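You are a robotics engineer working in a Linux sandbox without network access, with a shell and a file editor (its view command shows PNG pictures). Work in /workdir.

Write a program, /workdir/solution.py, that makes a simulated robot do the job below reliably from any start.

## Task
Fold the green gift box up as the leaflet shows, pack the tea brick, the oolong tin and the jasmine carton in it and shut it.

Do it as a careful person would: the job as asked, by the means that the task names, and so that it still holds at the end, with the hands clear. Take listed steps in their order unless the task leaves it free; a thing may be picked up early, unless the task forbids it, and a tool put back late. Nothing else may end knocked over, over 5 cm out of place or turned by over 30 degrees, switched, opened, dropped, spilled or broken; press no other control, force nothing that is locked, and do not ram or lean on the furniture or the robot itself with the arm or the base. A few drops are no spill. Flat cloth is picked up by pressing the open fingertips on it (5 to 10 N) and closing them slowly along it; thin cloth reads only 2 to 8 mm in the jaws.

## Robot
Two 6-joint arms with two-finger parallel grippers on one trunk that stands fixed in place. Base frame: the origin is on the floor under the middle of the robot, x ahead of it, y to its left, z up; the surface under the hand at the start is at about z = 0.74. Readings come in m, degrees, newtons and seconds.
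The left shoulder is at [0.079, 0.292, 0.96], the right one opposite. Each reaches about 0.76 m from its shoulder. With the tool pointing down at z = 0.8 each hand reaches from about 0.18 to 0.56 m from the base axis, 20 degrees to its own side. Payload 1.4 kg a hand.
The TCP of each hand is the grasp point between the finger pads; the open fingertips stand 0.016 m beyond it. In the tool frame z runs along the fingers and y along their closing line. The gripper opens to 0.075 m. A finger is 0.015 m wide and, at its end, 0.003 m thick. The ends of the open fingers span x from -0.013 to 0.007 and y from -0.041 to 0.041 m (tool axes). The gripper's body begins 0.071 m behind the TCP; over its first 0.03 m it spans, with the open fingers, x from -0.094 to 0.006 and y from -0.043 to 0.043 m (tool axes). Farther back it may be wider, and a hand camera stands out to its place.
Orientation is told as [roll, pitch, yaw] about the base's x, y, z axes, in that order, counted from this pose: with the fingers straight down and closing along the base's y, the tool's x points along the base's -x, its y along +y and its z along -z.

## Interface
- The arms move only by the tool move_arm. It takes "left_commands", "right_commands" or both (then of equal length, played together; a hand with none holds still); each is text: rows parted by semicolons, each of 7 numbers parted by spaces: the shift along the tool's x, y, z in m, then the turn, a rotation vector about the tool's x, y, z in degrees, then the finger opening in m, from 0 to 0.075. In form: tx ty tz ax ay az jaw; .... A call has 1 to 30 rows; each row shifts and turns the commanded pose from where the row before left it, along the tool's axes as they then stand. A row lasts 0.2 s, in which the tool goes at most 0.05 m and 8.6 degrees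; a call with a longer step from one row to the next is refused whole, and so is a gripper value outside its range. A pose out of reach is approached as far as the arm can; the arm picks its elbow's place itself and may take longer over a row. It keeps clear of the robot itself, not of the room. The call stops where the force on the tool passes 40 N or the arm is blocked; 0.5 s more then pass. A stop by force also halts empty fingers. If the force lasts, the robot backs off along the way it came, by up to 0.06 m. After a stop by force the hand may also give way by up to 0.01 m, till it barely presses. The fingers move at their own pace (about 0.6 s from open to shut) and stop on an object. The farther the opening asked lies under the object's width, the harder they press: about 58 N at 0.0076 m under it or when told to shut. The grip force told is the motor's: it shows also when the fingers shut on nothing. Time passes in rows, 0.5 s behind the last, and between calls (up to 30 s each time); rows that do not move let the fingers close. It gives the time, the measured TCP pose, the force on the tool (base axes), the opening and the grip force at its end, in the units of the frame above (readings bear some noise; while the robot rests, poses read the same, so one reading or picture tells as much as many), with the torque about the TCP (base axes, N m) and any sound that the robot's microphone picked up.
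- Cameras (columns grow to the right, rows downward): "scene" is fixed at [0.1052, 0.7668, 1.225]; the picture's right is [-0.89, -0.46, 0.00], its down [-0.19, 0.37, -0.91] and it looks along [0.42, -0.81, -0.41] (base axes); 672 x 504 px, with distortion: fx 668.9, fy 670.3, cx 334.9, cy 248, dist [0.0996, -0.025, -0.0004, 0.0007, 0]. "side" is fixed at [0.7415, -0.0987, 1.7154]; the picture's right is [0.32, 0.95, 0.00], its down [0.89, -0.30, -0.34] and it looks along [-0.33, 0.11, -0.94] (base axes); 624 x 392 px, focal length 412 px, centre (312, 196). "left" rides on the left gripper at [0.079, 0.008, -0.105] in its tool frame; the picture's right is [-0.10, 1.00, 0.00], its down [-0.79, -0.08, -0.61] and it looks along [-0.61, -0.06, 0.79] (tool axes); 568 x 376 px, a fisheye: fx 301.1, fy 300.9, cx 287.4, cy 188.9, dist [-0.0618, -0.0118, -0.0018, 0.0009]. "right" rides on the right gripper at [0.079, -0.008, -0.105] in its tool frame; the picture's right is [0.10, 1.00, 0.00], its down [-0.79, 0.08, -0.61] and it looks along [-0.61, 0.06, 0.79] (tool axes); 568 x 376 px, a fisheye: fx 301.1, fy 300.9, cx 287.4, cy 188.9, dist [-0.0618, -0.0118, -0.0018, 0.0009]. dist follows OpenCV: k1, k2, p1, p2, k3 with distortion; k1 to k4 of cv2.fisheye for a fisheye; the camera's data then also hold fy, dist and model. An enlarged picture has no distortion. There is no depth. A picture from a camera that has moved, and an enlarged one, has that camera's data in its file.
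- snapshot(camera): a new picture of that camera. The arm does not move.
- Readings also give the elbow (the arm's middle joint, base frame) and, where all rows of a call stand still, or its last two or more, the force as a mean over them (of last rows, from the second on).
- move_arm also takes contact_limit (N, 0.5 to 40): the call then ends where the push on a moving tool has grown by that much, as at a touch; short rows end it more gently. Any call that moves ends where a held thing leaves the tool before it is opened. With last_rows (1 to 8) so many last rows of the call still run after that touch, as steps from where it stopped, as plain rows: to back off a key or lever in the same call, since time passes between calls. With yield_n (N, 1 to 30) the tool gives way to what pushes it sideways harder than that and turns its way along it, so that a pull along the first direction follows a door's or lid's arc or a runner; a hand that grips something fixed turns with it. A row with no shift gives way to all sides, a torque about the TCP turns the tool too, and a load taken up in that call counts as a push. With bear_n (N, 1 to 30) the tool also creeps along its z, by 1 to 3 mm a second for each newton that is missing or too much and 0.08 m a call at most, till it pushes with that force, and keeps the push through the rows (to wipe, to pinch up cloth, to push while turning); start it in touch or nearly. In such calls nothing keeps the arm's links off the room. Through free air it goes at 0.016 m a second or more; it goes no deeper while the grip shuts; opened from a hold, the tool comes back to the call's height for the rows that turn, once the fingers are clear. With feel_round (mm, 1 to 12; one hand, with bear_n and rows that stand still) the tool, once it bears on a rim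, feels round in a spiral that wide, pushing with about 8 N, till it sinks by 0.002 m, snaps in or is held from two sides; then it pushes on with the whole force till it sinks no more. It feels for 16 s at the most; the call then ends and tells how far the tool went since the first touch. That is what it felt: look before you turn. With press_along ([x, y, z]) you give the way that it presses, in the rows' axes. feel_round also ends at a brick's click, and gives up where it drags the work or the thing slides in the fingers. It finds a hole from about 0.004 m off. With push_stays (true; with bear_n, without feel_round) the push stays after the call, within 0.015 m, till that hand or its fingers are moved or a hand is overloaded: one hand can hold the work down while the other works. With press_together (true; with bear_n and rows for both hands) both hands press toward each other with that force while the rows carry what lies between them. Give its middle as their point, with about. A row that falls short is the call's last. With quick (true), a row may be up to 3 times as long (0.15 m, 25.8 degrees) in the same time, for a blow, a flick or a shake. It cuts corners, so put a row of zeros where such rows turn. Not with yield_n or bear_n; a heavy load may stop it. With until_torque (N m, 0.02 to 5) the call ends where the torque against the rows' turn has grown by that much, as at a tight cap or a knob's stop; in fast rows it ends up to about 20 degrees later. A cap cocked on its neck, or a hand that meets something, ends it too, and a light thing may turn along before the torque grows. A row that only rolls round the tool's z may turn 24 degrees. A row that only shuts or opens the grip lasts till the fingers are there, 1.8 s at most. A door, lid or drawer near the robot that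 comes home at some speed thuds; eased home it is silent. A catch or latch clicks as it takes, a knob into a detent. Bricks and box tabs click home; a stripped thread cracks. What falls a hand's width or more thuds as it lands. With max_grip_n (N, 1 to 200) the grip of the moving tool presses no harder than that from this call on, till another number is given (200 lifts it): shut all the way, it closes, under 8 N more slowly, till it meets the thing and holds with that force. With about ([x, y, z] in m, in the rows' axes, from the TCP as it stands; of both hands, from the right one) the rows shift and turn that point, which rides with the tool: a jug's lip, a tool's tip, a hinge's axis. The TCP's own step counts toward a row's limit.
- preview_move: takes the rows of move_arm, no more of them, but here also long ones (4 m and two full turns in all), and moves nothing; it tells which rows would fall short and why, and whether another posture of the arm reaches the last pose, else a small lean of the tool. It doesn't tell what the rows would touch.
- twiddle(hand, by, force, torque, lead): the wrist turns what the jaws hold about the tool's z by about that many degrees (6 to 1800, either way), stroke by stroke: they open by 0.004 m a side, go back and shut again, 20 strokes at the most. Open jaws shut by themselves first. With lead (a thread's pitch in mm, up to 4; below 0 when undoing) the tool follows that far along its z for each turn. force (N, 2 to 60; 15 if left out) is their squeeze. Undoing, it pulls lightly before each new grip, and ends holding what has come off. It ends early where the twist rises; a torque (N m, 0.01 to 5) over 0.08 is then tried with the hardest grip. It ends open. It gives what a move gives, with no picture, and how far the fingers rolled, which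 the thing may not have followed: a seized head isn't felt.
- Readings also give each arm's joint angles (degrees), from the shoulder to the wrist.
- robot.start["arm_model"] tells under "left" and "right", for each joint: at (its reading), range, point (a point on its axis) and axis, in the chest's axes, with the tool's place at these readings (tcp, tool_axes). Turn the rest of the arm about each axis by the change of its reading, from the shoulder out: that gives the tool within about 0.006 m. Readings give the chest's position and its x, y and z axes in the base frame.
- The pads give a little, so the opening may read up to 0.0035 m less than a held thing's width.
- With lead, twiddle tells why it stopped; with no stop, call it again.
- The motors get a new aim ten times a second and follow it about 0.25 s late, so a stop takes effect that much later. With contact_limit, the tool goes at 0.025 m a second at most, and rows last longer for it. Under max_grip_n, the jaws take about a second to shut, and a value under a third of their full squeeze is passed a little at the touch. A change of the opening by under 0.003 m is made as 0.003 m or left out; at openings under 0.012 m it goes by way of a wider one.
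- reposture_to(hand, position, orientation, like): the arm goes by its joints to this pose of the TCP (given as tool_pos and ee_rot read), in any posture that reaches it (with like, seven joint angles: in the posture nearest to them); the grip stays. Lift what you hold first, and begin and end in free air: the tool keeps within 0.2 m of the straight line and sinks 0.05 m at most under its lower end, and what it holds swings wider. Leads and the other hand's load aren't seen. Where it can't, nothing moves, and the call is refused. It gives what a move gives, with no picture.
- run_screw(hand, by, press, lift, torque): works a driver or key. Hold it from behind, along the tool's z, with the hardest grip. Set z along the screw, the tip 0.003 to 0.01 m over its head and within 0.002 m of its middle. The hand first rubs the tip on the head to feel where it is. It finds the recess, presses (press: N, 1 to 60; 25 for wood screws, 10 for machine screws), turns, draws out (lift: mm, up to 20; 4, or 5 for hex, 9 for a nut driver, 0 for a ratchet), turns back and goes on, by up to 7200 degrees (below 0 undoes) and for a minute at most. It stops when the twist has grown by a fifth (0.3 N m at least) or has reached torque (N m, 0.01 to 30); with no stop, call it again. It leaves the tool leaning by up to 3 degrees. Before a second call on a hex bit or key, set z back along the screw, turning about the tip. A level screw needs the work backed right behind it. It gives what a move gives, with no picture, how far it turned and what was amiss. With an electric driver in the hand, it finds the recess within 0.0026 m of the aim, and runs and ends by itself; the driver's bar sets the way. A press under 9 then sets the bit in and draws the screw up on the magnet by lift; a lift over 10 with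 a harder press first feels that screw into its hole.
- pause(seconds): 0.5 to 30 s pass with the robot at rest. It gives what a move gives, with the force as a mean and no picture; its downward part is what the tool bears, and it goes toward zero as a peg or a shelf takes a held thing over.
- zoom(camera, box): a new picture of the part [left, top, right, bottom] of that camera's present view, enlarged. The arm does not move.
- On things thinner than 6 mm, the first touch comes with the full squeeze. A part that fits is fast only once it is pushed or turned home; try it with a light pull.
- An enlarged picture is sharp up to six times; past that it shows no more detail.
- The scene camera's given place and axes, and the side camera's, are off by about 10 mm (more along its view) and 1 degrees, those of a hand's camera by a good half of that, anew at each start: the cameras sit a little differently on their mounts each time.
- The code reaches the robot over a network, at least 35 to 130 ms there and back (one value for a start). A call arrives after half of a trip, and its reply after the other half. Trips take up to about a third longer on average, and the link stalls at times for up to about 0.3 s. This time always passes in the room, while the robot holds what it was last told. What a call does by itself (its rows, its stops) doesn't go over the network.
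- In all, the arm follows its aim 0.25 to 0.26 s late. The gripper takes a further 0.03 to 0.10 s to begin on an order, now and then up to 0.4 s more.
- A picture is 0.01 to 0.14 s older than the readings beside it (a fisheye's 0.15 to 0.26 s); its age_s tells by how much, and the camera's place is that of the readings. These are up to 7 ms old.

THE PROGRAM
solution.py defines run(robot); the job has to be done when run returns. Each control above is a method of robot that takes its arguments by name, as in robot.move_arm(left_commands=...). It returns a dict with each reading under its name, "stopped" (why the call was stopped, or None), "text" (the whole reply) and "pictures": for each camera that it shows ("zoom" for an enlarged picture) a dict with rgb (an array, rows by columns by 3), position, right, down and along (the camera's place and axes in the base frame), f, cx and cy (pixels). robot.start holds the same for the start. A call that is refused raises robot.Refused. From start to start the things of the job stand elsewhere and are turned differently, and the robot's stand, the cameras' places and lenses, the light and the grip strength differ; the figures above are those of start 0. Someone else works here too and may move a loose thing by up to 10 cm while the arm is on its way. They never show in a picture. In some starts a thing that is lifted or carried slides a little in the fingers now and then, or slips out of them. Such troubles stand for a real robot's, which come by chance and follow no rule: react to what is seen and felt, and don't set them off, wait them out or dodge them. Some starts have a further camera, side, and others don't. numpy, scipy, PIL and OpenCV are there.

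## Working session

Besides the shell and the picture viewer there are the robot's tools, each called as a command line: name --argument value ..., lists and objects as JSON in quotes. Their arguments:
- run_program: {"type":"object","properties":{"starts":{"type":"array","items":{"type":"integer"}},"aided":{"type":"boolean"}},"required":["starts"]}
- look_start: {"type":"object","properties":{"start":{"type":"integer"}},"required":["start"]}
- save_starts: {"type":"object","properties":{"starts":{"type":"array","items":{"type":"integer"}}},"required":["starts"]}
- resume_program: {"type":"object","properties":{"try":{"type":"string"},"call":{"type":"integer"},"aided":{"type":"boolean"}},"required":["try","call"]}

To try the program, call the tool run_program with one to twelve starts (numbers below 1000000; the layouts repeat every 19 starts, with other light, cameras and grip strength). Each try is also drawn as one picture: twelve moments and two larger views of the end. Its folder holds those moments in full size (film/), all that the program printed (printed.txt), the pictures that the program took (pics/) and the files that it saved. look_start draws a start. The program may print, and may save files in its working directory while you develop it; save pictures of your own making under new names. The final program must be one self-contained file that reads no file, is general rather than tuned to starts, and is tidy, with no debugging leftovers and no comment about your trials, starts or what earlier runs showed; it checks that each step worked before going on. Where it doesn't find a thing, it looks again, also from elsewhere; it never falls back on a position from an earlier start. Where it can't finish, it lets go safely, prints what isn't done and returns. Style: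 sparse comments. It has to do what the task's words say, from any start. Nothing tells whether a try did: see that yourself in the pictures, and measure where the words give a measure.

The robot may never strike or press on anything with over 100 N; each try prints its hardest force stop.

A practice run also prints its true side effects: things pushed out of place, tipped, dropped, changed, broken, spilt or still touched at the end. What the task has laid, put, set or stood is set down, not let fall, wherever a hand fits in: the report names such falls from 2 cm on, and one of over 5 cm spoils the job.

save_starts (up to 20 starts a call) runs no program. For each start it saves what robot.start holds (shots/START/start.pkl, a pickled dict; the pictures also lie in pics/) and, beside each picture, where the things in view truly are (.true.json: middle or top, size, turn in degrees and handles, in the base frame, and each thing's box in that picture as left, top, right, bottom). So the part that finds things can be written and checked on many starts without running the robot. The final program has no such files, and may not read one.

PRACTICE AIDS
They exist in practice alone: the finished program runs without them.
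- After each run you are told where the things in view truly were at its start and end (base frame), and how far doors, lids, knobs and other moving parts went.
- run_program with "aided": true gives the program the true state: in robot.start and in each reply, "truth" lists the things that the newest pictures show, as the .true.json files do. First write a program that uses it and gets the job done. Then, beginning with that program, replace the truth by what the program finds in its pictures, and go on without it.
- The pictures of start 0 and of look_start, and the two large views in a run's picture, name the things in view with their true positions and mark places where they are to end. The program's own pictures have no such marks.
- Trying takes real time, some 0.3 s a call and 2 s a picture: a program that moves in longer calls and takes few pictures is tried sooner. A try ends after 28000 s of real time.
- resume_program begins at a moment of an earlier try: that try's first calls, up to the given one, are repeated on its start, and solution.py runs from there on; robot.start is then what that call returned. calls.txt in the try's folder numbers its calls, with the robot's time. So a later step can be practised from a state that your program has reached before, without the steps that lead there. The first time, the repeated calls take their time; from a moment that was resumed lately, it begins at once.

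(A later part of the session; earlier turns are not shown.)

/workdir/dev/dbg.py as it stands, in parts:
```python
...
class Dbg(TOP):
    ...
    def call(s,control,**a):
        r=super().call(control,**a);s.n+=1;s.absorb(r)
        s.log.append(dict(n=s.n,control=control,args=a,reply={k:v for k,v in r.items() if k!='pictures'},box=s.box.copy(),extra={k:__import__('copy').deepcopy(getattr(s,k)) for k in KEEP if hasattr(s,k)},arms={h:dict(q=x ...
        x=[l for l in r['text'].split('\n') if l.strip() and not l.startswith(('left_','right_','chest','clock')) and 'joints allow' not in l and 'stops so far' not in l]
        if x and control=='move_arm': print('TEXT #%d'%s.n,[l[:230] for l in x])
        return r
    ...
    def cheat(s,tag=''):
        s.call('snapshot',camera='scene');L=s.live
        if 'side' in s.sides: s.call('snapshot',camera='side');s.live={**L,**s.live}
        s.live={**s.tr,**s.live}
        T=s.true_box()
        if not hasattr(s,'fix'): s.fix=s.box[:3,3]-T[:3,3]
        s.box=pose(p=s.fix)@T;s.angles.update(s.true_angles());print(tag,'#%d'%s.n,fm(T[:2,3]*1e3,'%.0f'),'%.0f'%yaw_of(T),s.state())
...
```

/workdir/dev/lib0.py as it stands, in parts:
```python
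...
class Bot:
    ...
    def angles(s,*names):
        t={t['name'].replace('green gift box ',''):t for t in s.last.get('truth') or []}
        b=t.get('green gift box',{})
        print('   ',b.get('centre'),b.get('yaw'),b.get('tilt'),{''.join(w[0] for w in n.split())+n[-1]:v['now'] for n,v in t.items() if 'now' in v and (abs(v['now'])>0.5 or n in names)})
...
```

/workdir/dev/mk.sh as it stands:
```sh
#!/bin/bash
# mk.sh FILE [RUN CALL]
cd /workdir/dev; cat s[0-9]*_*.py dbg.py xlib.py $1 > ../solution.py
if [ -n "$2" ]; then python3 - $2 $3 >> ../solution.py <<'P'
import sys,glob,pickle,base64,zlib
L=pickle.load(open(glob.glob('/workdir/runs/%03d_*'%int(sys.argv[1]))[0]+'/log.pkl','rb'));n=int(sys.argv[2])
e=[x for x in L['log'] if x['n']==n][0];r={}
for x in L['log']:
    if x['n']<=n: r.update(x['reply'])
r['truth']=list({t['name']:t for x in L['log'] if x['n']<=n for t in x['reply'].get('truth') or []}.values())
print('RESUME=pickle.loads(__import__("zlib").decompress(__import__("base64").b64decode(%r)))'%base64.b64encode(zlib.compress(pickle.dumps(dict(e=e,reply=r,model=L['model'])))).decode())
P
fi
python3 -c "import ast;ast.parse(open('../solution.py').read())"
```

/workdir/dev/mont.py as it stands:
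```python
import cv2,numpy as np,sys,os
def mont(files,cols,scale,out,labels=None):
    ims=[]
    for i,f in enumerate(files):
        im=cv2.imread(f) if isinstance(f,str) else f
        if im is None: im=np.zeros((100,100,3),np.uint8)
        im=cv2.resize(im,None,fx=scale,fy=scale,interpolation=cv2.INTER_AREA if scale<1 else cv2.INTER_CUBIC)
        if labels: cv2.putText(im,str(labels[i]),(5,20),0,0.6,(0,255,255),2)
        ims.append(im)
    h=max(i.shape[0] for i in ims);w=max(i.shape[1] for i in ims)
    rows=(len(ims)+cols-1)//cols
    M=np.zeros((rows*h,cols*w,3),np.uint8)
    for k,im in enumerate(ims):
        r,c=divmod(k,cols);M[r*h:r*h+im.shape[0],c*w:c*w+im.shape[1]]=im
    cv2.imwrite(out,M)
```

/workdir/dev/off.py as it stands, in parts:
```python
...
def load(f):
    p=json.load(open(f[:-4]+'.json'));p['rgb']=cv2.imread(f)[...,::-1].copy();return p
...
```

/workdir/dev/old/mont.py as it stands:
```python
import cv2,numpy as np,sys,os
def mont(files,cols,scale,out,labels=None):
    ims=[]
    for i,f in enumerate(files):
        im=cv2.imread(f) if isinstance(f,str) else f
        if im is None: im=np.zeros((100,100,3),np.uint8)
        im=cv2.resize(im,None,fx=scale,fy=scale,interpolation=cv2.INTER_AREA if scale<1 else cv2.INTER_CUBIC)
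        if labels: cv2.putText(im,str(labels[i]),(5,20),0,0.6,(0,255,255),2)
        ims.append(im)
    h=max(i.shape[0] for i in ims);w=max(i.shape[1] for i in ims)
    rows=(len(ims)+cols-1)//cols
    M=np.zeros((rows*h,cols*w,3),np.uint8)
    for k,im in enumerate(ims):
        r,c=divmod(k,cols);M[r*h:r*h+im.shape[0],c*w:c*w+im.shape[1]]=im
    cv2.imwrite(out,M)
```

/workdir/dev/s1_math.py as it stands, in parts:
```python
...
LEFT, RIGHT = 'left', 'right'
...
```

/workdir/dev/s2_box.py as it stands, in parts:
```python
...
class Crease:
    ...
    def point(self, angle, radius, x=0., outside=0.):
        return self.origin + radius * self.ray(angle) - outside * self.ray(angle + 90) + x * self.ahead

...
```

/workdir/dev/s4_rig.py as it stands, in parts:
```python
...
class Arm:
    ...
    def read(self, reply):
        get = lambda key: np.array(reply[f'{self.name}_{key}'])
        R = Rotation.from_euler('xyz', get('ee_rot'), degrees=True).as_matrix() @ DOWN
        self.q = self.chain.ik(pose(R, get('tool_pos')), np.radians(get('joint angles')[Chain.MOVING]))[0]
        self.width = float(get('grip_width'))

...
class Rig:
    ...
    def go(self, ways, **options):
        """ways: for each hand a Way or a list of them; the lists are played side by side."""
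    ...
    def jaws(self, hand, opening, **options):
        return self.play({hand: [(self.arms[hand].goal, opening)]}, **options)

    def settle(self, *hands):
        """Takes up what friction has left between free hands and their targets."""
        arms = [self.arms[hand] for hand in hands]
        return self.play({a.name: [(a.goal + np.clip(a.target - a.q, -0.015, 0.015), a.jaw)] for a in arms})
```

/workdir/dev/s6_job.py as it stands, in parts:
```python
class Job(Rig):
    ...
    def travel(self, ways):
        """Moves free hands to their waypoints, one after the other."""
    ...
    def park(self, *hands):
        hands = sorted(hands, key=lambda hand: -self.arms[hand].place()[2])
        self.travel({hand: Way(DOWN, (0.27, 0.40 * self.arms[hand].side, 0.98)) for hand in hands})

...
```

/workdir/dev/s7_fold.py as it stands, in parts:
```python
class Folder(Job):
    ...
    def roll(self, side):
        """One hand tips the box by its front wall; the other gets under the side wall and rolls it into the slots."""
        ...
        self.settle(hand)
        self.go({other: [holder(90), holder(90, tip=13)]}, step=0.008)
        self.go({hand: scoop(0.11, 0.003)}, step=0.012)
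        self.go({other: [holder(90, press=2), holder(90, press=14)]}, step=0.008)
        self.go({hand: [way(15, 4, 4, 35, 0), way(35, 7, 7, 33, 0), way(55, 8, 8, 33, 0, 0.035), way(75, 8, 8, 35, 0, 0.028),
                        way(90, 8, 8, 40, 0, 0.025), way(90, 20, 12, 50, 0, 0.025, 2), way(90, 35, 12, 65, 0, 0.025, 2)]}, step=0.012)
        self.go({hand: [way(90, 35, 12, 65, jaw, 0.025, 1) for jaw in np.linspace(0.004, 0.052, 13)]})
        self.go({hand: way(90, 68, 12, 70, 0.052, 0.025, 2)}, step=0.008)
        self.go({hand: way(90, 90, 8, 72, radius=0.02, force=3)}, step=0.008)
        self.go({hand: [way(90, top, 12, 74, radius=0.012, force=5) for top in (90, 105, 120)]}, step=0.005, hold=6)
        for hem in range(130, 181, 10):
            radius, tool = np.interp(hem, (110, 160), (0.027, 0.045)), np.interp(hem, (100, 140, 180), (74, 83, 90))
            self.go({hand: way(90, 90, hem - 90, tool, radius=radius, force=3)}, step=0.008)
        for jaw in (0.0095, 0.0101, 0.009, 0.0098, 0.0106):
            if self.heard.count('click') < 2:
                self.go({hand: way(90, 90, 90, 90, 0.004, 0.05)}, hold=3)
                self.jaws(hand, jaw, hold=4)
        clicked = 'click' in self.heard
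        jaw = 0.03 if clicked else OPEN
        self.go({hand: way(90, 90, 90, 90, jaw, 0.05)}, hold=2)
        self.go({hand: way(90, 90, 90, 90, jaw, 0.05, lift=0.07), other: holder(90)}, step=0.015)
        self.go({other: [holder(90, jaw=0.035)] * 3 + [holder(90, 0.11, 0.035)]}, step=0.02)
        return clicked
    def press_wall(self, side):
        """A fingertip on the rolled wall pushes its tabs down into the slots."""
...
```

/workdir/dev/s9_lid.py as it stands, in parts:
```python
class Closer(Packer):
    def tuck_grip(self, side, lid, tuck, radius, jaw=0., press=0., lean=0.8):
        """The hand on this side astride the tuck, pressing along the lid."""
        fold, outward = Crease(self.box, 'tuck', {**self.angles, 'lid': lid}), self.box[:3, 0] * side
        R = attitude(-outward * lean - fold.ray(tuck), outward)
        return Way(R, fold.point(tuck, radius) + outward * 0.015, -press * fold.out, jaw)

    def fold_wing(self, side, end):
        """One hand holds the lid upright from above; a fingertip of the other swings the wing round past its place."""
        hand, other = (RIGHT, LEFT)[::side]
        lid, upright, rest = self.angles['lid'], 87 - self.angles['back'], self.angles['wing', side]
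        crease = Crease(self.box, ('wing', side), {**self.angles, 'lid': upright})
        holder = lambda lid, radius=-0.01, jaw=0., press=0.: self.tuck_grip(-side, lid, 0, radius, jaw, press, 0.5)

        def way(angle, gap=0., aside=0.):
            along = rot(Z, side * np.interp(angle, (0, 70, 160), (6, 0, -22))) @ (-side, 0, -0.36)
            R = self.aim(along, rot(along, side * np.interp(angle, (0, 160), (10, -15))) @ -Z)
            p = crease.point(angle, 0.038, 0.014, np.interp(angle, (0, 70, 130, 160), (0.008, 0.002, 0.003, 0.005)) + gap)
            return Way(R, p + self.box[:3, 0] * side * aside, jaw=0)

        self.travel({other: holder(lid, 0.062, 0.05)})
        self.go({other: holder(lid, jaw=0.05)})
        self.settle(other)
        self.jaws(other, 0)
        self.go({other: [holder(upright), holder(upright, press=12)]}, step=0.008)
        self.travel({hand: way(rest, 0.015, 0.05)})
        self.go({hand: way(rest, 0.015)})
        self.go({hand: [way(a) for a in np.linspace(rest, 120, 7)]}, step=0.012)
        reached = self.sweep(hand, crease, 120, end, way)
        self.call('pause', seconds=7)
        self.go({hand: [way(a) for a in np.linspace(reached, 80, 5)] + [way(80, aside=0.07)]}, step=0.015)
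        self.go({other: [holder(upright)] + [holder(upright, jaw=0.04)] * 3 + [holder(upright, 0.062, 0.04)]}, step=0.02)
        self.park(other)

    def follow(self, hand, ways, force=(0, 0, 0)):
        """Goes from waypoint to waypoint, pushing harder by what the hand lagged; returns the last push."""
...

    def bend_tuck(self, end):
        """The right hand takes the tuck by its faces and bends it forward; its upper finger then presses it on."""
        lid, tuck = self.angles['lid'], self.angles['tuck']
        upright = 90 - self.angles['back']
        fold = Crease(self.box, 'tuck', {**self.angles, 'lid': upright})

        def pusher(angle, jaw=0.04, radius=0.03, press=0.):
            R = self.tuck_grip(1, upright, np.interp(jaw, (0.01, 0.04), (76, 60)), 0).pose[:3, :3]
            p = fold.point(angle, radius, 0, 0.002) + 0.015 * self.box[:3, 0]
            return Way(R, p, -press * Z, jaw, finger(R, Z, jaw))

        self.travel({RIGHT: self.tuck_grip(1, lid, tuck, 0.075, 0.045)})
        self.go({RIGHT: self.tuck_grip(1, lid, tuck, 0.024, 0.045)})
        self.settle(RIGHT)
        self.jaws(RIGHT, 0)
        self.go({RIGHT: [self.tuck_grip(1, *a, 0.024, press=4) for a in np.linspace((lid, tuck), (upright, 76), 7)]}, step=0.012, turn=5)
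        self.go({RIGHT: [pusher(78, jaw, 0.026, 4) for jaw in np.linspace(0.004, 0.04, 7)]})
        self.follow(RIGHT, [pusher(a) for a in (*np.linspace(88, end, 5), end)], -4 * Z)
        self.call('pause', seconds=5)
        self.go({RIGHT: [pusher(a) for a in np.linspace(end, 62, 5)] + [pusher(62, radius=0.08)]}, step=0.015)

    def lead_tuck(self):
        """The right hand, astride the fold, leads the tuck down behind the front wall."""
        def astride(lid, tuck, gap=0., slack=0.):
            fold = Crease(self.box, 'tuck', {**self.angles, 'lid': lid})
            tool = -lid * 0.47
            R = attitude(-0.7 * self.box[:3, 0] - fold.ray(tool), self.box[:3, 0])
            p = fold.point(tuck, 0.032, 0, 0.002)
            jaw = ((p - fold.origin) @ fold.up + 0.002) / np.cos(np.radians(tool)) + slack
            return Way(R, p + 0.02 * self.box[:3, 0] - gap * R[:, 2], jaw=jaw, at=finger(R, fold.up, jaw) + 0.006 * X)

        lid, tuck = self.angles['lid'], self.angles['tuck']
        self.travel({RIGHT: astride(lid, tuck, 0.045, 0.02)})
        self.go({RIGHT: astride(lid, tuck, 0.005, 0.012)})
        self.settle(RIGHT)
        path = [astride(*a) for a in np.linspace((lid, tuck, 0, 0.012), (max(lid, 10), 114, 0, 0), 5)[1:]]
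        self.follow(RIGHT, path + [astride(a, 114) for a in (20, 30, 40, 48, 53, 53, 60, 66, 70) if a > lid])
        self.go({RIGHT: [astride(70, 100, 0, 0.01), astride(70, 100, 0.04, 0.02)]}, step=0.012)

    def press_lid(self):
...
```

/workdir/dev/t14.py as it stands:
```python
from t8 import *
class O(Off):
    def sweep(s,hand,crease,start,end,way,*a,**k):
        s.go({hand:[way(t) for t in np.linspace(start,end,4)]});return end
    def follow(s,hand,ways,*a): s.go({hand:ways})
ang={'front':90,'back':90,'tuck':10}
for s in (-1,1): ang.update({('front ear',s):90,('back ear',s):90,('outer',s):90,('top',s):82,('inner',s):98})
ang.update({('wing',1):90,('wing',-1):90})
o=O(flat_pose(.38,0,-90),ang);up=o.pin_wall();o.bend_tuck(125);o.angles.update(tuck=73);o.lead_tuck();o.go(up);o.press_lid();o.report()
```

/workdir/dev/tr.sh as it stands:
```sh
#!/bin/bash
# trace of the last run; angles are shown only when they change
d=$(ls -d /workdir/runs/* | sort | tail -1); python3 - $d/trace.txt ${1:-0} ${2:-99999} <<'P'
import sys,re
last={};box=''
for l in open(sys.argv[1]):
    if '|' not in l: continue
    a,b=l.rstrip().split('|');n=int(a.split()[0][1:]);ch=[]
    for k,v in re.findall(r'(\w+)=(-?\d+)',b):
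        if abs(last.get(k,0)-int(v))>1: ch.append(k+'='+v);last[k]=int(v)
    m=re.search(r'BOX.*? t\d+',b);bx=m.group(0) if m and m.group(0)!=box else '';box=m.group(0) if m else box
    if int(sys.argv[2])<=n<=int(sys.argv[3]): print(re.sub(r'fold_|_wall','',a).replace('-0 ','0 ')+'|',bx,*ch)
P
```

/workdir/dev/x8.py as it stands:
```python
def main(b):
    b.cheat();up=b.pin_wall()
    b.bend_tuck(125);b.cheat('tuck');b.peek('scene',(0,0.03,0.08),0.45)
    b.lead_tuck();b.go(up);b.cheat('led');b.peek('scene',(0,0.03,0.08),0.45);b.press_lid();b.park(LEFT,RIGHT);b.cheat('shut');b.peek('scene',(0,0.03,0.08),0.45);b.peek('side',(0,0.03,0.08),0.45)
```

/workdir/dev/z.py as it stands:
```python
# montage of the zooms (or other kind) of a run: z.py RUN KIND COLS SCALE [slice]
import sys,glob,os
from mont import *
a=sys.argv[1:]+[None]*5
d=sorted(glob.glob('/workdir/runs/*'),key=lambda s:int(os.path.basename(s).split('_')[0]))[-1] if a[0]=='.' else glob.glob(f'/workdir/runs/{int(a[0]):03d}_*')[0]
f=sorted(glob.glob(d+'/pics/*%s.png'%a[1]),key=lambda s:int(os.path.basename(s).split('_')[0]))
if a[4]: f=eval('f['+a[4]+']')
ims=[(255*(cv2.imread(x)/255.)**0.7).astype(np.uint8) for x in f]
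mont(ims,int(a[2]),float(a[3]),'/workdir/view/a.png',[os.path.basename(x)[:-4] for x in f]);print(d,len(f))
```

```bash
cd /workdir/dev; python3 - <<'P'
s=open('s9_lid.py').read()
a=s.index("    def bend_tuck(self, end):");b=s.index("    def lead_tuck")
s=s[:a]+'''    def bend_tuck(self, end):
        """The right hand takes the tuck by its faces and bends it forward while the lid leans back."""
        lid, tuck = self.angles['lid'], self.angles['tuck']
        way = lambda lid, tuck, radius=0.026, jaw=0.: self.tuck_grip(1, lid, tuck, radius, jaw)
        self.travel({RIGHT: way(lid, tuck, 0.075, 0.045)})
        self.go({RIGHT: way(lid, tuck, jaw=0.045)})
        self.settle(RIGHT)
        self.jaws(RIGHT, 0)
        self.go({RIGHT: [way(*a) for a in np.linspace((lid, tuck), (-8, 70), 6)]}, step=0.012, turn=5)
        self.follow(RIGHT, [way(*a) for a in np.linspace((-20, 92), (72 - end, end), 4)])
        self.call('pause', seconds=6)
        self.go({RIGHT: [way(*a) for a in np.linspace((72 - end, end), (-12, 70), 5)]}, step=0.015)
        self.go({RIGHT: [way(-12, 70, radius, 0.035) for radius in (0.026, 0.026, 0.08)]}, step=0.02)

'''+s[b:]
s=s.replace("def tuck_grip(self, side, lid, tuck, radius, jaw=0., press=0., lean=0.8):","def tuck_grip(self, side, lid, tuck, radius, jaw=0., press=0.):").replace("-outward * lean -","-outward * 0.5 -").replace("radius, jaw, press, 0.5)","radius, jaw, press)")
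s=s.replace("fold.point(tuck, 0.032, 0, 0.002)","fold.point(tuck, 0.035, 0, 0.002)")
open('s9_lid.py','w').write(s)
P
python3 t14.py; ./mk.sh x8.py 65 455; python3 dry.py 2>&1 | tail -3
```

```text
pin_wall:51 l  mar J6:33 trunk 157 z 107/129 gap 9000 
pin_wall:52 l  mar J6:33 trunk 156 z 62/84 gap 9000 Lout:3 Ltop:1 Linn:4
pin_wall:54 l  mar J6:33 trunk 127 z 57/79 gap 9000 Lfe:3 Lout:-1 Ltop:-1 Linn:-0
bend_tuck:61 r  mar J4:30 trunk 191 z 231/204 gap 96 
bend_tuck:62 r  mar J4:40 trunk 175 z 183/203 gap 70 
bend_tuck:65 r  mar J3:37 trunk 110 z 172/165 gap 18 tuck:-1
follow:5 r  mar J4:27 trunk 67 z 59/93 gap 24 front:5 lid:-1 tuck:-1
bend_tuck:68 r  mar J4:27 trunk 79 z 127/108 gap 24 lid:-1 tuck:-1
bend_tuck:69 r  mar J3:38 trunk 129 z 157/171 gap 18 tuck:-1
lead_tuck:82 r  mar J4:28 trunk 174 z 213/202 gap 116 
lead_tuck:83 r  mar J4:37 trunk 171 z 180/201 gap 89 tuck:4
lead_tuck:87 r  mar J3:26 trunk 71 z 60/98 gap 34 front:1
<module>:9 l  mar J6:33 trunk 156 z 57/79 gap 47 Lfe:3 Lout:-1 Ltop:-1 Linn:-0
press_lid:93 r  mar J4:55 trunk 175 z 131/187 gap 126 tuck:2
press_lid:94 r  mar J3:58 trunk 114 z 59/115 gap 134 tuck:-0
press_lid:96 r  mar J4:60 trunk 139 z 59/115 gap 129 
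dry: 5 lines []
```

```bash
cd /workdir/dev; python3 - <<'P'
s=open('s9_lid.py').read()
s=s.replace("fold.point(tuck, 0.035, 0, 0.002)","fold.point(tuck, 0.035 - lid * 6e-5, 0, 0.002)").replace("+ outward * 0.015, -press","+ outward * (0.015 + tuck * 1.5e-4), -press")
open('s9_lid.py','w').write(s)
P
python3 t14.py | grep -E 'bend|foll'; sed -i 's/bend_tuck(125)/bend_tuck(120)/' x8.py; ./mk.sh x8.py 67 461; sed -i 's/b.cheat();up=b.pin_wall()/b.cheat();up={LEFT:Way(b.arms[LEFT].pose[:3,:3],b.at(-.12,-.03,.09))}/' x8.py;  ./mk.sh x8.py 67 461; python3 dry.py 2>&1 | tail -3
```

```text
bend_tuck:61 r  mar J4:30 trunk 192 z 231/204 gap 97 
bend_tuck:62 r  mar J4:40 trunk 175 z 183/203 gap 71 
bend_tuck:65 r  mar J3:35 trunk 109 z 172/165 gap 26 tuck:-1
follow:5 r  mar J4:25 trunk 66 z 63/96 gap 24 lid:-1 tuck:-1 Rwin:-1
bend_tuck:68 r  mar J4:25 trunk 77 z 127/108 gap 33 lid:-1 tuck:-1 Rwin:-1
bend_tuck:69 r  mar J3:36 trunk 129 z 157/171 gap 27 tuck:-1
dry: 5 lines []
```

resume_program --try "067_start1" --call 461 --aided true

```text
start 1: the program ran to its end; ended at 890 s after 50 calls; force stops 0; side effects: none; picture: runs/068_start1/film.png
truly, at the start (base frame, m): green gift box middle [0.416, -0.169, 0.741], turned 175.0 degrees; tea brick middle [0.422, 0.198, 0.75], turned -94.0 degrees; green gift box inside top [0.415, -0.173, 0.743], turned 175.0 degrees; oolong tin middle [0.396, 0.279, 0.751], turned -149.0 degrees; jasmine carton middle [0.462, -0.5, 0.751], turned 97.0 degrees; green gift box right back ear middle [0.296, -0.241, 0.741], turned to 0.0 degrees (shut 90.0, open 0.0); green gift box right outer wall middle [0.294, -0.159, 0.741], turned to -0.0 degrees (shut 90.0, open 0.0); green gift box back wall middle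 [0.409, -0.252, 0.741], turned to -0.0 degrees (shut 90.0, open 0.0); green gift box right lid wing middle [0.299, -0.325, 0.741], turned to 0.0 degrees (shut 90.0, open 0.0); green gift box right wall top middle [0.261, -0.156, 0.741], turned to 0.0 degrees (shut 90.0, open 0.0); green gift box right inner wall middle [0.23, -0.153, 0.741], turned to 0.0 degrees (shut 90.0, open 0.0); green gift box lid middle [0.402, -0.333, 0.741], turned to -0.0 degrees (shut 90.0, open 0.0); green gift box right front ear middle [0.309, -0.078, 0.741], turned to -0.0 degrees (shut 90.0, open 0.0); green gift box front wall middle [0.423, -0.087, 0.741], turned to 0.0 degrees (shut 90.0, open 0.0); green gift box tuck flap middle [0.395, -0.41, 0.741], turned to -0.0 degrees (shut 90.0, open 0.0); green gift box left back ear middle [0.522, -0.26, 0.741], turned to 0.0 degrees (shut 90.0, open 0.0)
truly, at the end (base frame, m): green gift box middle [0.364, -0.004, 0.741], turned -85.0 degrees; tea brick middle [0.365, 0.047, 0.753], turned -97.0 degrees; green gift box inside top [0.368, -0.004, 0.743], turned -85.0 degrees; oolong tin middle [0.373, 0.002, 0.754], turned -92.0 degrees; jasmine carton middle [0.36, -0.05, 0.754], turned 94.0 degrees; green gift box right wall top middle [0.372, -0.094, 0.8], turned to 82.4 degrees (shut 90.0, open 0.0); green gift box left wall top middle [0.356, 0.085, 0.8], turned to 88.4 degrees (shut 90.0, open 0.0); green gift box right outer wall middle [0.372, -0.098, 0.771], turned to 89.6 degrees (shut 90.0, open 0.0); green gift box right inner wall middle [0.372, -0.091, 0.772], turned to 96.8 degrees (shut 90.0, open 0.0); green gift box right lid wing middle [0.372, -0.085, 0.776], turned to 94.0 degrees (shut 90.0, open 0.0); green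 gift box left outer wall middle [0.356, 0.089, 0.771], turned to 89.5 degrees (shut 90.0, open 0.0); green gift box left inner wall middle [0.357, 0.082, 0.771], turned to 90.9 degrees (shut 90.0, open 0.0); green gift box left lid wing middle [0.358, 0.077, 0.776], turned to 90.7 degrees (shut 90.0, open 0.0); green gift box lid middle [0.365, -0.004, 0.797], turned to 91.4 degrees (shut 90.0, open 0.0); green gift box front wall middle [0.31, -0.009, 0.77], turned to 89.2 degrees (shut 90.0, open 0.0); green gift box tuck flap middle [0.313, -0.009, 0.769], turned to 88.1 degrees (shut 90.0, open 0.0)
truly, parts that move: green gift box right back ear turns from 90 (shut) to 0 (open) degrees: 0 at the start, 0 to 89.5 on the way, 89.5 at the end; green gift box right outer wall turns from 90 (shut) to 0 (open) degrees: -0 at the start, -0 to 89.6 on the way, 89.6 at the end; green gift box back wall turns from 90 (shut) to 0 (open) degrees: -0 at the start, -0 to 91.2 on the way, 91.1 at the end; green gift box right lid wing turns from 90 (shut) to 0 (open) degrees: 0 at the start, 0 to 94.1 on the way, 94 at the end; green gift box right wall top turns from 90 (shut) to 0 (open) degrees: 0 at the start, 0 to 82.4 on the way, 82.4 at the end; green gift box right inner wall turns from 90 (shut) to 0 (open) degrees: 0 at the start, 0 to 96.9 on the way, 96.8 at the end; green gift box lid turns from 90 (shut) to 0 (open) degrees: -0 at the start, -34.2 to 91.4 on the way, 91.4 at the end; green gift box right front ear turns from 90 (shut) to 0 (open) degrees: -0 at the start, -0 to -0 on the way, -0 at the end
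 #463 365 -1 -86 back=89 front=90 Lbe=90 Lfe=90 Linn=91 Lwin=91 Lout=90 Ltop=88 Rbe=90 Rfe=90 Rinn=97 Rwin=94 Rout=90 Rtop=82 tuck=7
tuck #477 366 -3 -85 back=90 front=90 Lbe=90 Lfe=90 Linn=91 Lwin=91 Lout=90 Ltop=88 lid=-13 Rbe=90 Rfe=90 Rinn=97 Rwin=94 Rout=90 Rtop=82 tuck=65
led #499 366 -3 -85 back=91 front=89 Lbe=90 Lfe=90 Linn=91 Lwin=91 Lout=90 Ltop=88 lid=66 Rbe=90 Rfe=90 Rinn=97 Rwin=94 Rout=90 Rtop=82 tuck=103
shut #508 364 -4 -85 back=91 front=89 Lbe=90 Lfe=90 Linn=91 Lwin=91 Lout=90 Ltop=88 lid=91 Rbe=90 Rfe=90 Rinn=97 Rwin=94 Rout=90 Rtop=82 tuck=88
```

```bash
cd /workdir/dev; ./tr.sh;  python3 z.py . zoom 4 0.55
```

```text
#464 bend_tuck:1033 r 16 51 238 f -1 0 0 g45 |  back=89 front=90 Linn=91 Lwin=91 Lout=90 Ltop=88 Rinn=97 Rwin=94 Rtop=82 tuck=7
#465 bend_tuck:1034 r 18 56 191 f -1 0 -1 g45 | 
#466 bend_tuck:1035 r 17 55 186 f 0 0 0 g45 | 
#467 bend_tuck:1036 r 17 55 186 f 0 0 1 g2 |  tuck=5
#468 bend_tuck:1037 r 19 45 177 f -1 3 -1 g2 |  lid=-2 tuck=63
#469 follow:1012 r 19 64 171 f 0 2 0 g2 | BOX 0 2 -0 y1 t0 back=87 lid=-10 tuck=84
#470 follow:1012 r 18 80 167 f -1 6 -2 g2 | BOX 1 3 -0 y2 t0 back=85 lid=-15 tuck=92
#471 follow:1012 r 18 96 158 f -1 6 -3 g2 |  lid=-26 tuck=103
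#472 follow:1012 r 17 109 149 f -1 5 -3 g2 |  lid=-34 tuck=112
#474 bend_tuck:1040 r 19 57 177 f 3 -4 2 g2 | BOX 2 1 1 y1 t0 back=90 lid=-10 tuck=68
#475 bend_tuck:1041 r 26 13 205 f 1 -3 2 g35 | BOX 2 1 -0 y1 t0 lid=-13 tuck=65
#480 lead_tuck:1054 r 43 83 221 f -1 0 0 g54 | 
#481 lead_tuck:1055 r 21 76 186 f -1 0 0 g46 | 
#482 lead_tuck:1056 r 18 75 188 f -1 1 1 g46 | 
#483 follow:1012 r 17 61 179 f -1 0 0 g46 |  lid=-9 tuck=80
#484 follow:1012 r 17 47 172 f -1 0 -1 g43 |  lid=-4 tuck=89
#485 follow:1012 r 17 33 162 f -1 0 -2 g39 |  tuck=99
#486 follow:1012 r 17 23 154 f -2 1 -3 g34 |  lid=9 tuck=106
#487 follow:1012 r 16 7 143 f -1 1 -3 g34 |  lid=20 tuck=110
#488 follow:1012 r 15 -2 135 f -2 1 -4 g34 |  lid=26 tuck=112
#489 follow:1012 r 14 -12 123 f -2 1 -4 g35 |  lid=36 Rout=90 tuck=115
#490 follow:1012 r 14 -23 109 f -2 1 -4 g35 |  lid=47 tuck=112
#491 follow:1012 r 14 -28 102 f -3 3 -5 g35 |  lid=54 tuck=109
#492 follow:1012 r 15 -27 101 f -3 3 -6 g35 | 
#493 follow:1012 r 15 -33 90 f -3 4 -6 g35 |  lid=63 tuck=106
#494 follow:1012 r 15 -35 80 f -2 4 -5 g35 |  lid=70
#495 follow:1012 r 15 -36 75 f -3 5 -6 g35 |  lid=74 tuck=104
#496 lead_tuck:1059 r 38 -48 110 f 3 -4 5 g59 |  lid=66
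#497 main:1145 l -122 -31 87 f -1 0 2 g18 | 
#501 press_lid:1065 r 1 -8 131 f 0 0 0 g0 | 
#502 press_lid:1066 r 9 -35 58 f -2 0 -15 g0 | BOX 2 -2 -0 y0 t0 lid=91 tuck=88
#504 press_lid:1068 r 4 -33 115 f 0 -1 2 g0 | BOX 1 -2 -0 y0 t0
#505 park:606 r 383 -126 240 f 0 0 0 g0 | 
#506 park:606 l -413 -60 242 f 0 0 -1 g18 | 
/workdir/runs/068_start1 4
```

View /workdir/view/a.png

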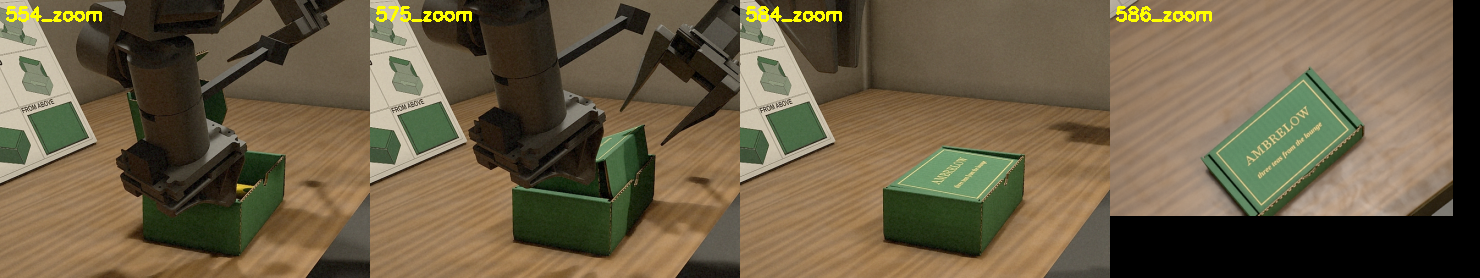

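```bash
cd /workdir
mkdir -p bak; cp dev/s[0-9]_*.py bak/
```

```text
(no output)
```

```bash
cd /workdir/dev; cat t11.py | head -20; python3 - <<'P'
import json,glob
for i in range(19):
    T={}
    for f in glob.glob(f'/workdir/shots/{i}/pics/*.true.json'):
        d=json.load(open(f))
        for t in (d if isinstance(d,list) else d.get('things',d.get('truth'))): T[t['name']]=t
    print(i,' | '.join('%s %.2f %.2f %4.0f'%(n[:5],*T[n]['centre'][:2],T[n]['yaw']) if n in T else n[:5]+' ?' for n in ('green gift box','tea brick','oolong tin','jasmine carton')),[n for n in T if 'gift' not in n and n not in('tea brick','oolong tin','jasmine carton')], len(glob.glob(f'/workdir/shots/{i}/pics/*side.png')))
P
cat > x8.py <<'P'
def main(b):
    b.cheat()
    print('click',b.roll(-1));b.park(LEFT,RIGHT);b.cheat()
P
./mk.sh x8.py 54 318; python3 dry.py 2>&1 | tail -3
```

```text
from off import *
def truth(i):
    T={}
    for f in glob.glob(f'/workdir/shots/{i}/pics/*.true.json'):
        d=json.load(open(f));d=d if isinstance(d,list) else d.get('things',d)
        for t in d: T[t['name']]=t
    return T
if __name__=='__main__':
  for i in range(19):
    T=truth(i);b=T['green gift box'];o='%2d box %s %4.0f |'%(i,fm(b['centre'][:2],'%.2f'),b['yaw'])
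    for n in ('tea brick','oolong tin','jasmine carton'):
        if n not in T: o+=' %s ?'%n[0];continue
        t=T[n];a=ARMS[LEFT if t['centre'][1]>b['centre'][1] else RIGHT];o+=' %s %s %4.0f '%(n[0],fm(t['centre'][:2],'%5.2f'),(t['yaw']+180)%180-90)
        L=rot(Z,t['yaw'])@Y
        if L[0]>0: L=-L
        for s in (L,-L):
            for p in (0,15,30,45):
                w=Way(attitude(-Z-s*np.tan(np.radians(p)),s),np.r_[t['centre'][:2],TABLE+.008]);q,m=a.chain.ik(w.pose,a.chain.rest)
                mar=np.degrees(np.minimum(q-a.chain.limits[:,0],a.chain.limits[:,1]-q)).min()
                o+='.' if m>1e-3 else 'T' if trunkdist((lambda P:P[np.linalg.norm(P[:,:2]-(.07,.3*a.side),axis=1)>.11])(armpts(a.chain,q,.075)))<.05 else 'o' if mar<4 else '#'
0 green 0.40 0.00 -146 | tea b 0.49 0.31   99 | oolon 0.44 0.22  -76 | jasmi 0.35 -0.28   75 [] 1
1 green 0.42 -0.17  175 | tea b 0.42 0.20  -94 | oolon 0.40 0.28 -149 | jasmi 0.46 -0.50   97 [] 1
2 green 0.31 0.01 -115 | tea b 0.27 0.40  121 | oolon 0.30 0.26   94 | jasmi 0.43 -0.25 -177 [] 1
3 green 0.28 -0.10  -87 | tea b 0.50 0.20 -110 | oolon 0.39 0.18 -169 | jasmi 0.39 -0.37  -69 [] 1
4 green 0.37 0.06 -157 | tea b 0.24 0.31   79 | oolon 0.36 0.47  177 | jasmi 0.26 -0.30   59 [] 1
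5 green 0.45 0.05  -73 | tea b 0.38 0.36   10 | oolon 0.60 0.38  175 | jasmi 0.43 -0.23   30 [] 1
6 green 0.41 -0.10  159 | tea b 0.31 0.18 -125 | oolon 0.49 0.21 -126 | jasmi 0.47 -0.43  -38 [] 1
7 green 0.43 0.09  -45 | tea b 0.29 0.39  -87 | oolon 0.52 0.42   96 | jasmi 0.51 -0.27 -119 [] 1
8 green 0.43 0.01  -89 | tea b 0.62 0.31 -127 | oolon 0.34 0.34    2 | jasmi 0.61 -0.30  -91 [] 1
9 green 0.36 0.01  -86 | tea b 0.35 0.38  164 | oolon 0.49 0.23  -77 | jasmi 0.32 -0.30  -86 [] 1
10 green 0.32 -0.01  -83 | tea b 0.54 0.24   44 | oolon 0.28 0.28  -34 | jasmi 0.23 -0.26   -2 [] 1
11 green 0.33 -0.01  -64 | tea b 0.44 0.24  -59 | oolon 0.32 0.44  135 | jasmi 0.37 -0.31  163 [] 1
12 green 0.44 -0.05 -104 | tea b 0.54 0.26   -2 | oolon 0.65 0.22   87 | jasmi 0.55 -0.30 -167 ['red lantern pane'] 1
13 green 0.31 0.11  -73 | tea b 0.40 0.36   27 | oolon 0.37 0.45  110 | jasmi 0.34 -0.18 -150 [] 1
14 green 0.30 0.09 -116 | tea b 0.46 0.31   76 | oolon 0.36 0.35   99 | jasmi 0.31 -0.15  -27 [] 1
15 green 0.35 -0.08  -64 | tea b 0.38 0.29 -161 | oolon 0.50 0.22  -68 | jasmi 0.28 -0.49  -74 [] 1
16 green 0.44 0.03  -65 | tea b 0.37 0.32  -80 | oolon 0.62 0.28   -4 | jasmi 0.48 -0.37   85 [] 1
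17 green 0.36 0.03 -125 | tea b 0.28 0.35 -100 | oolon 0.38 0.38  112 | jasmi 0.33 -0.22 -103 [] 1
18 green 0.48 -0.12  -92 | tea b 0.68 0.08 -168 | oolon 0.50 0.24  143 | jasmi 0.42 -0.41  -86 [] 1
dry: 4 lines []
```

resume_program --try "054_start1" --call 318 --aided true

```text
start 1: the program ran to its end; ended at 646 s after 42 calls; force stops 0; side effects: none; picture: runs/069_start1/film.png
truly, at the start (base frame, m): green gift box middle [0.416, -0.169, 0.741], turned 175.0 degrees; tea brick middle [0.422, 0.198, 0.75], turned -94.0 degrees; green gift box inside top [0.415, -0.173, 0.743], turned 175.0 degrees; oolong tin middle [0.396, 0.279, 0.751], turned -149.0 degrees; jasmine carton middle [0.462, -0.5, 0.751], turned 97.0 degrees; green gift box right back ear middle [0.296, -0.241, 0.741], turned to 0.0 degrees (shut 90.0, open 0.0); green gift box right outer wall middle [0.294, -0.159, 0.741], turned to -0.0 degrees (shut 90.0, open 0.0); green gift box back wall middle [0.409, -0.252, 0.741], turned to -0.0 degrees (shut 90.0, open 0.0); green gift box right lid wing middle [0.299, -0.325, 0.741], turned to 0.0 degrees (shut 90.0, open 0.0); green gift box right wall top middle [0.261, -0.156, 0.741], turned to 0.0 degrees (shut 90.0, open 0.0); green gift box right inner wall middle [0.23, -0.153, 0.741], turned to 0.0 degrees (shut 90.0, open 0.0); green gift box lid middle [0.402, -0.333, 0.741], turned to -0.0 degrees (shut 90.0, open 0.0); green gift box right front ear middle [0.309, -0.078, 0.741], turned to -0.0 degrees (shut 90.0, open 0.0); green gift box front wall middle [0.423, -0.087, 0.741], turned to 0.0 degrees (shut 90.0, open 0.0); green gift box tuck flap middle [0.395, -0.41, 0.741], turned to -0.0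 degrees (shut 90.0, open 0.0); green gift box left back ear middle [0.522, -0.26, 0.741], turned to 0.0 degrees (shut 90.0, open 0.0)
truly, at the end (base frame, m): green gift box middle [0.374, 0.004, 0.741], turned -89.0 degrees; tea brick middle [0.362, 0.412, 0.75], turned -89.0 degrees; green gift box inside top [0.378, 0.004, 0.743], turned -89.0 degrees; oolong tin middle [0.461, 0.412, 0.751], turned -89.0 degrees; jasmine carton middle [0.462, -0.5, 0.751], turned 97.0 degrees; green gift box right lid wing middle [0.43, -0.098, 0.853], turned to 1.2 degrees (shut 90.0, open 0.0); green gift box left lid wing middle [0.426, 0.108, 0.853], turned to 1.2 degrees (shut 90.0, open 0.0); green gift box right wall top middle [0.376, -0.086, 0.8], turned to 82.3 degrees (shut 90.0, open 0.0); green gift box left wall top middle [0.372, 0.094, 0.8], turned to 77.8 degrees (shut 90.0, open 0.0); green gift box right outer wall middle [0.376, -0.089, 0.771], turned to 89.6 degrees (shut 90.0, open 0.0); green gift box left front ear middle [0.341, 0.093, 0.769], turned to 89.5 degrees (shut 90.0, open 0.0); green gift box left outer wall middle [0.371, 0.098, 0.771], turned to 89.6 degrees (shut 90.0, open 0.0); green gift box right inner wall middle [0.376, -0.082, 0.772], turned to 97.0 degrees (shut 90.0, open 0.0); green gift box left inner wall middle [0.372, 0.09, 0.772], turned to 101.3 degrees (shut 90.0, open 0.0); green gift box right back ear middle [0.406, -0.085, 0.769], turned to 89.5 degrees (shut 90.0, open 0.0); green gift box left back ear middle [0.402, 0.095, 0.769], turned to 89.5 degrees (shut 90.0, open 0.0)
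truly, parts that move: green gift box right back ear turns from 90 (shut) to 0 (open) degrees: 0 at the start, 0 to 89.5 on the way, 89.5 at the end; green gift box right outer wall turns from 90 (shut) to 0 (open) degrees: -0 at the start, -0 to 89.6 on the way, 89.6 at the end; green gift box back wall turns from 90 (shut) to 0 (open) degrees: -0 at the start, -0 to 90.7 on the way, 89.4 at the end; green gift box right lid wing turns from 90 (shut) to 0 (open) degrees: 0 at the start, 0 to 1.3 on the way, 1.2 at the end; green gift box right wall top turns from 90 (shut) to 0 (open) degrees: 0 at the start, 0 to 82.3 on the way, 82.3 at the end; green gift box right inner wall turns from 90 (shut) to 0 (open) degrees: 0 at the start, 0 to 97.1 on the way, 97 at the end; green gift box lid turns from 90 (shut) to 0 (open) degrees: -0 at the start, -0 to 3.3 on the way, 0.3 at the end; green gift box right front ear turns from 90 (shut) to 0 (open) degrees: -0 at the start, -0 to -0 on the way, -0 at the end
 #320 373 6 -89 back=88 front=90 Lbe=85 Lfe=90 Rbe=90 Rfe=90 Rinn=97 Rout=90 Rtop=82 tuck=10
click False
 #360 374 4 -89 back=89 front=90 Lbe=90 Lfe=90 Linn=101 Lout=90 Ltop=78 Rbe=90 Rfe=90 Rinn=97 Rout=90 Rtop=82 tuck=10
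```

```bash
cd /workdir/dev; ./tr.sh 333 365
```

```text
#333 roll:881 l -78 -21 82 f 3 0 -2 g0 | BOX 3 1 1 y0 t0 Lbe=90 Linn=11 Lout=90 Ltop=22
#334 roll:883 l -93 -19 76 f 1 0 -2 g52 | BOX 3 1 -0 y0 t0 Ltop=30
#335 roll:884 l -84 -19 62 f 0 0 -3 g52 |  Ltop=56
#336 roll:885 l -77 -19 62 f 1 1 -8 g29 |  Linn=9 Ltop=65
#337 roll:886 l -84 -18 59 f 1 3 -14 g19 |  Ltop=72
#338 roll:889 l -81 -19 36 f -1 0 -3 g36 |  Linn=42 Lout=88 Ltop=91
#339 roll:889 l -82 -20 30 f -1 0 -3 g34 | BOX 3 1 1 y0 t0 Linn=47 Ltop=98
#340 roll:889 l -85 -19 23 f -1 0 -3 g31 |  Linn=58
#341 roll:889 l -85 -19 19 f -2 0 -3 g26 |  Linn=63
#342 roll:889 l -84 -19 19 f -3 1 -3 g21 | BOX 2 1 -0 y0 t0
#343 roll:889 l -84 -19 19 f -4 1 -3 g20 |  Linn=67 Ltop=94
#344 roll:892 l -82 -20 19 f -1 2 -7 g20 | BOX 3 1 -0 y0 t0 Linn=69
#345 roll:893 l -82 -20 19 f -1 2 -7 g19 |  Linn=73 Ltop=91
#346 roll:892 l -82 -20 19 f -1 2 -7 g19 |  Linn=75 Ltop=89
#347 roll:893 l -82 -19 19 f 0 2 -7 g19 |  Linn=78 Ltop=87
#348 roll:892 l -87 -19 19 f 1 2 -8 g9 | BOX 3 1 1 y0 t0 Linn=110 Lout=90 Ltop=71
#349 roll:893 l -87 -19 20 f 1 2 -8 g11 |  Linn=108 Ltop=69
#350 roll:892 l -88 -20 19 f 1 2 -7 g9 | BOX 2 1 1 y0 t0 Linn=102 Ltop=78
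#351 roll:893 l -88 -20 19 f 1 2 -8 g10 | 
#352 roll:892 l -87 -20 19 f 1 2 -8 g9 | 
#353 roll:893 l -87 -19 19 f 1 2 -7 g11 | 
#354 roll:896 l -121 -22 6 f 0 0 2 g75 | BOX 2 1 -0 y0 t0 back=89
#355 roll:897 l -122 -23 76 f 0 0 2 g75 r 48 -53 31 f -1 0 -1 g2 | BOX 2 1 1 y0 t0
#356 roll:898 r 49 -56 107 f 0 0 2 g35 | BOX 2 1 -0 y0 t0
#357 park:606 r 398 -108 241 f 0 0 -1 g35 | 
#358 park:606 l -401 -96 240 f 1 0 0 g75 | 
```

```bash
cd /workdir/dev; python3 - <<'P'
s=open('s7_fold.py').read()
s=s.replace('''        self.go({hand: way(90, 90, 8, 72, radius=0.02, force=3)}, step=0.008)
        self.go({hand: [way(90, top, 12, 74, radius=0.012, force=5) for top in (90, 105, 120)]}, step=0.005, hold=6)
        for hem in range(130, 181, 10):
            radius, tool = np.interp(hem, (110, 160), (0.027, 0.045)), np.interp(hem, (100, 140, 180), (74, 83, 90))
            self.go({hand: way(90, 90, hem - 90, tool, radius=radius, force=3)}, step=0.008)
        for jaw in (0.0095, 0.0101, 0.009, 0.0098, 0.0106):
''','''        for hem in range(100, 181, 10):
            radius, tool = np.interp(hem, (100, 135, 180), (0.027, 0.046, 0.04)), np.interp(hem, (100, 140, 180), (74, 83, 90))
            top = np.interp(hem, (130, 170), (90, 72))
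            self.go({hand: way(90, top, hem - top, tool, radius=radius, force=3)}, step=0.008)
        for _ in range(10):
            self.go({hand: way(90, 70, 110, 90, 0.002, 0.04)}, hold=4)
            if self.arms[hand].width < 0.0105:
                break
        for jaw in (0.0095, 0.0101, 0.009, 0.0098, 0.0106):
''')
open('s7_fold.py','w').write(s)
P
cat > x8.py <<'P'
def main(b):
    b.cheat()
    print('click',b.roll(-1) or b.press_wall(-1));b.park(LEFT,RIGHT);b.cheat()
P
./mk.sh x8.py 54 318; python3 dry.py 2>&1 | tail -3
```

```text
dry: 4 lines []
```

resume_program --try "054_start1" --call 318 --aided true

```text
start 1: the program ran to its end; ended at 650 s after 46 calls; force stops 0; side effects: none; picture: runs/070_start1/film.png
truly, at the start (base frame, m): green gift box middle [0.416, -0.169, 0.741], turned 175.0 degrees; tea brick middle [0.422, 0.198, 0.75], turned -94.0 degrees; green gift box inside top [0.415, -0.173, 0.743], turned 175.0 degrees; oolong tin middle [0.396, 0.279, 0.751], turned -149.0 degrees; jasmine carton middle [0.462, -0.5, 0.751], turned 97.0 degrees; green gift box right back ear middle [0.296, -0.241, 0.741], turned to 0.0 degrees (shut 90.0, open 0.0); green gift box right outer wall middle [0.294, -0.159, 0.741], turned to -0.0 degrees (shut 90.0, open 0.0); green gift box back wall middle [0.409, -0.252, 0.741], turned to -0.0 degrees (shut 90.0, open 0.0); green gift box right lid wing middle [0.299, -0.325, 0.741], turned to 0.0 degrees (shut 90.0, open 0.0); green gift box right wall top middle [0.261, -0.156, 0.741], turned to 0.0 degrees (shut 90.0, open 0.0); green gift box right inner wall middle [0.23, -0.153, 0.741], turned to 0.0 degrees (shut 90.0, open 0.0); green gift box lid middle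 [0.402, -0.333, 0.741], turned to -0.0 degrees (shut 90.0, open 0.0); green gift box right front ear middle [0.309, -0.078, 0.741], turned to -0.0 degrees (shut 90.0, open 0.0); green gift box front wall middle [0.423, -0.087, 0.741], turned to 0.0 degrees (shut 90.0, open 0.0); green gift box tuck flap middle [0.395, -0.41, 0.741], turned to -0.0 degrees (shut 90.0, open 0.0); green gift box left back ear middle [0.522, -0.26, 0.741], turned to 0.0 degrees (shut 90.0, open 0.0)
truly, at the end (base frame, m): green gift box middle [0.373, 0.005, 0.741], turned -89.0 degrees; tea brick middle [0.362, 0.412, 0.75], turned -89.0 degrees; green gift box inside top [0.377, 0.005, 0.743], turned -89.0 degrees; oolong tin middle [0.461, 0.412, 0.751], turned -89.0 degrees; jasmine carton middle [0.462, -0.5, 0.751], turned 97.0 degrees; green gift box right lid wing middle [0.429, -0.097, 0.853], turned to 1.3 degrees (shut 90.0, open 0.0); green gift box left lid wing middle [0.424, 0.109, 0.853], turned to 1.0 degrees (shut 90.0, open 0.0); green gift box right wall top middle [0.375, -0.085, 0.8], turned to 82.3 degrees (shut 90.0, open 0.0); green gift box left wall top middle [0.37, 0.095, 0.8], turned to 81.5 degrees (shut 90.0, open 0.0); green gift box left front ear middle [0.34, 0.094, 0.769], turned to 89.5 degrees (shut 90.0, open 0.0); green gift box right outer wall middle [0.375, -0.089, 0.771], turned to 89.6 degrees (shut 90.0, open 0.0); green gift box left outer wall middle [0.37, 0.098, 0.771], turned to 89.6 degrees (shut 90.0, open 0.0); green gift box right inner wall middle [0.375, -0.082, 0.772], turned to 96.9 degrees (shut 90.0, open 0.0); green gift box left inner wall middle [0.37, 0.091, 0.772], turned to 97.7 degrees (shut 90.0, open 0.0); green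 gift box right back ear middle [0.405, -0.085, 0.769], turned to 89.5 degrees (shut 90.0, open 0.0); green gift box left back ear middle [0.401, 0.096, 0.769], turned to 89.5 degrees (shut 90.0, open 0.0)
truly, parts that move: green gift box right back ear turns from 90 (shut) to 0 (open) degrees: 0 at the start, 0 to 89.5 on the way, 89.5 at the end; green gift box right outer wall turns from 90 (shut) to 0 (open) degrees: -0 at the start, -0 to 89.6 on the way, 89.6 at the end; green gift box back wall turns from 90 (shut) to 0 (open) degrees: -0 at the start, -0 to 90.6 on the way, 89.7 at the end; green gift box right lid wing turns from 90 (shut) to 0 (open) degrees: 0 at the start, 0 to 1.3 on the way, 1.3 at the end; green gift box right wall top turns from 90 (shut) to 0 (open) degrees: 0 at the start, 0 to 82.3 on the way, 82.3 at the end; green gift box right inner wall turns from 90 (shut) to 0 (open) degrees: 0 at the start, 0 to 97.1 on the way, 96.9 at the end; green gift box lid turns from 90 (shut) to 0 (open) degrees: -0 at the start, -0 to 3 on the way, 0.6 at the end; green gift box right front ear turns from 90 (shut) to 0 (open) degrees: -0 at the start, -0 to -0 on the way, -0 at the end
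 #320 373 6 -89 back=88 front=90 Lbe=85 Lfe=90 Rbe=90 Rfe=90 Rinn=97 Rout=90 Rtop=82 tuck=10
TEXT #357 ['heard: click, click']
click True
 #364 373 5 -89 back=90 front=90 Lbe=90 Lfe=90 Linn=98 Lout=90 Ltop=82 Rbe=90 Rfe=90 Rinn=97 Rout=90 Rtop=82 tuck=10
```

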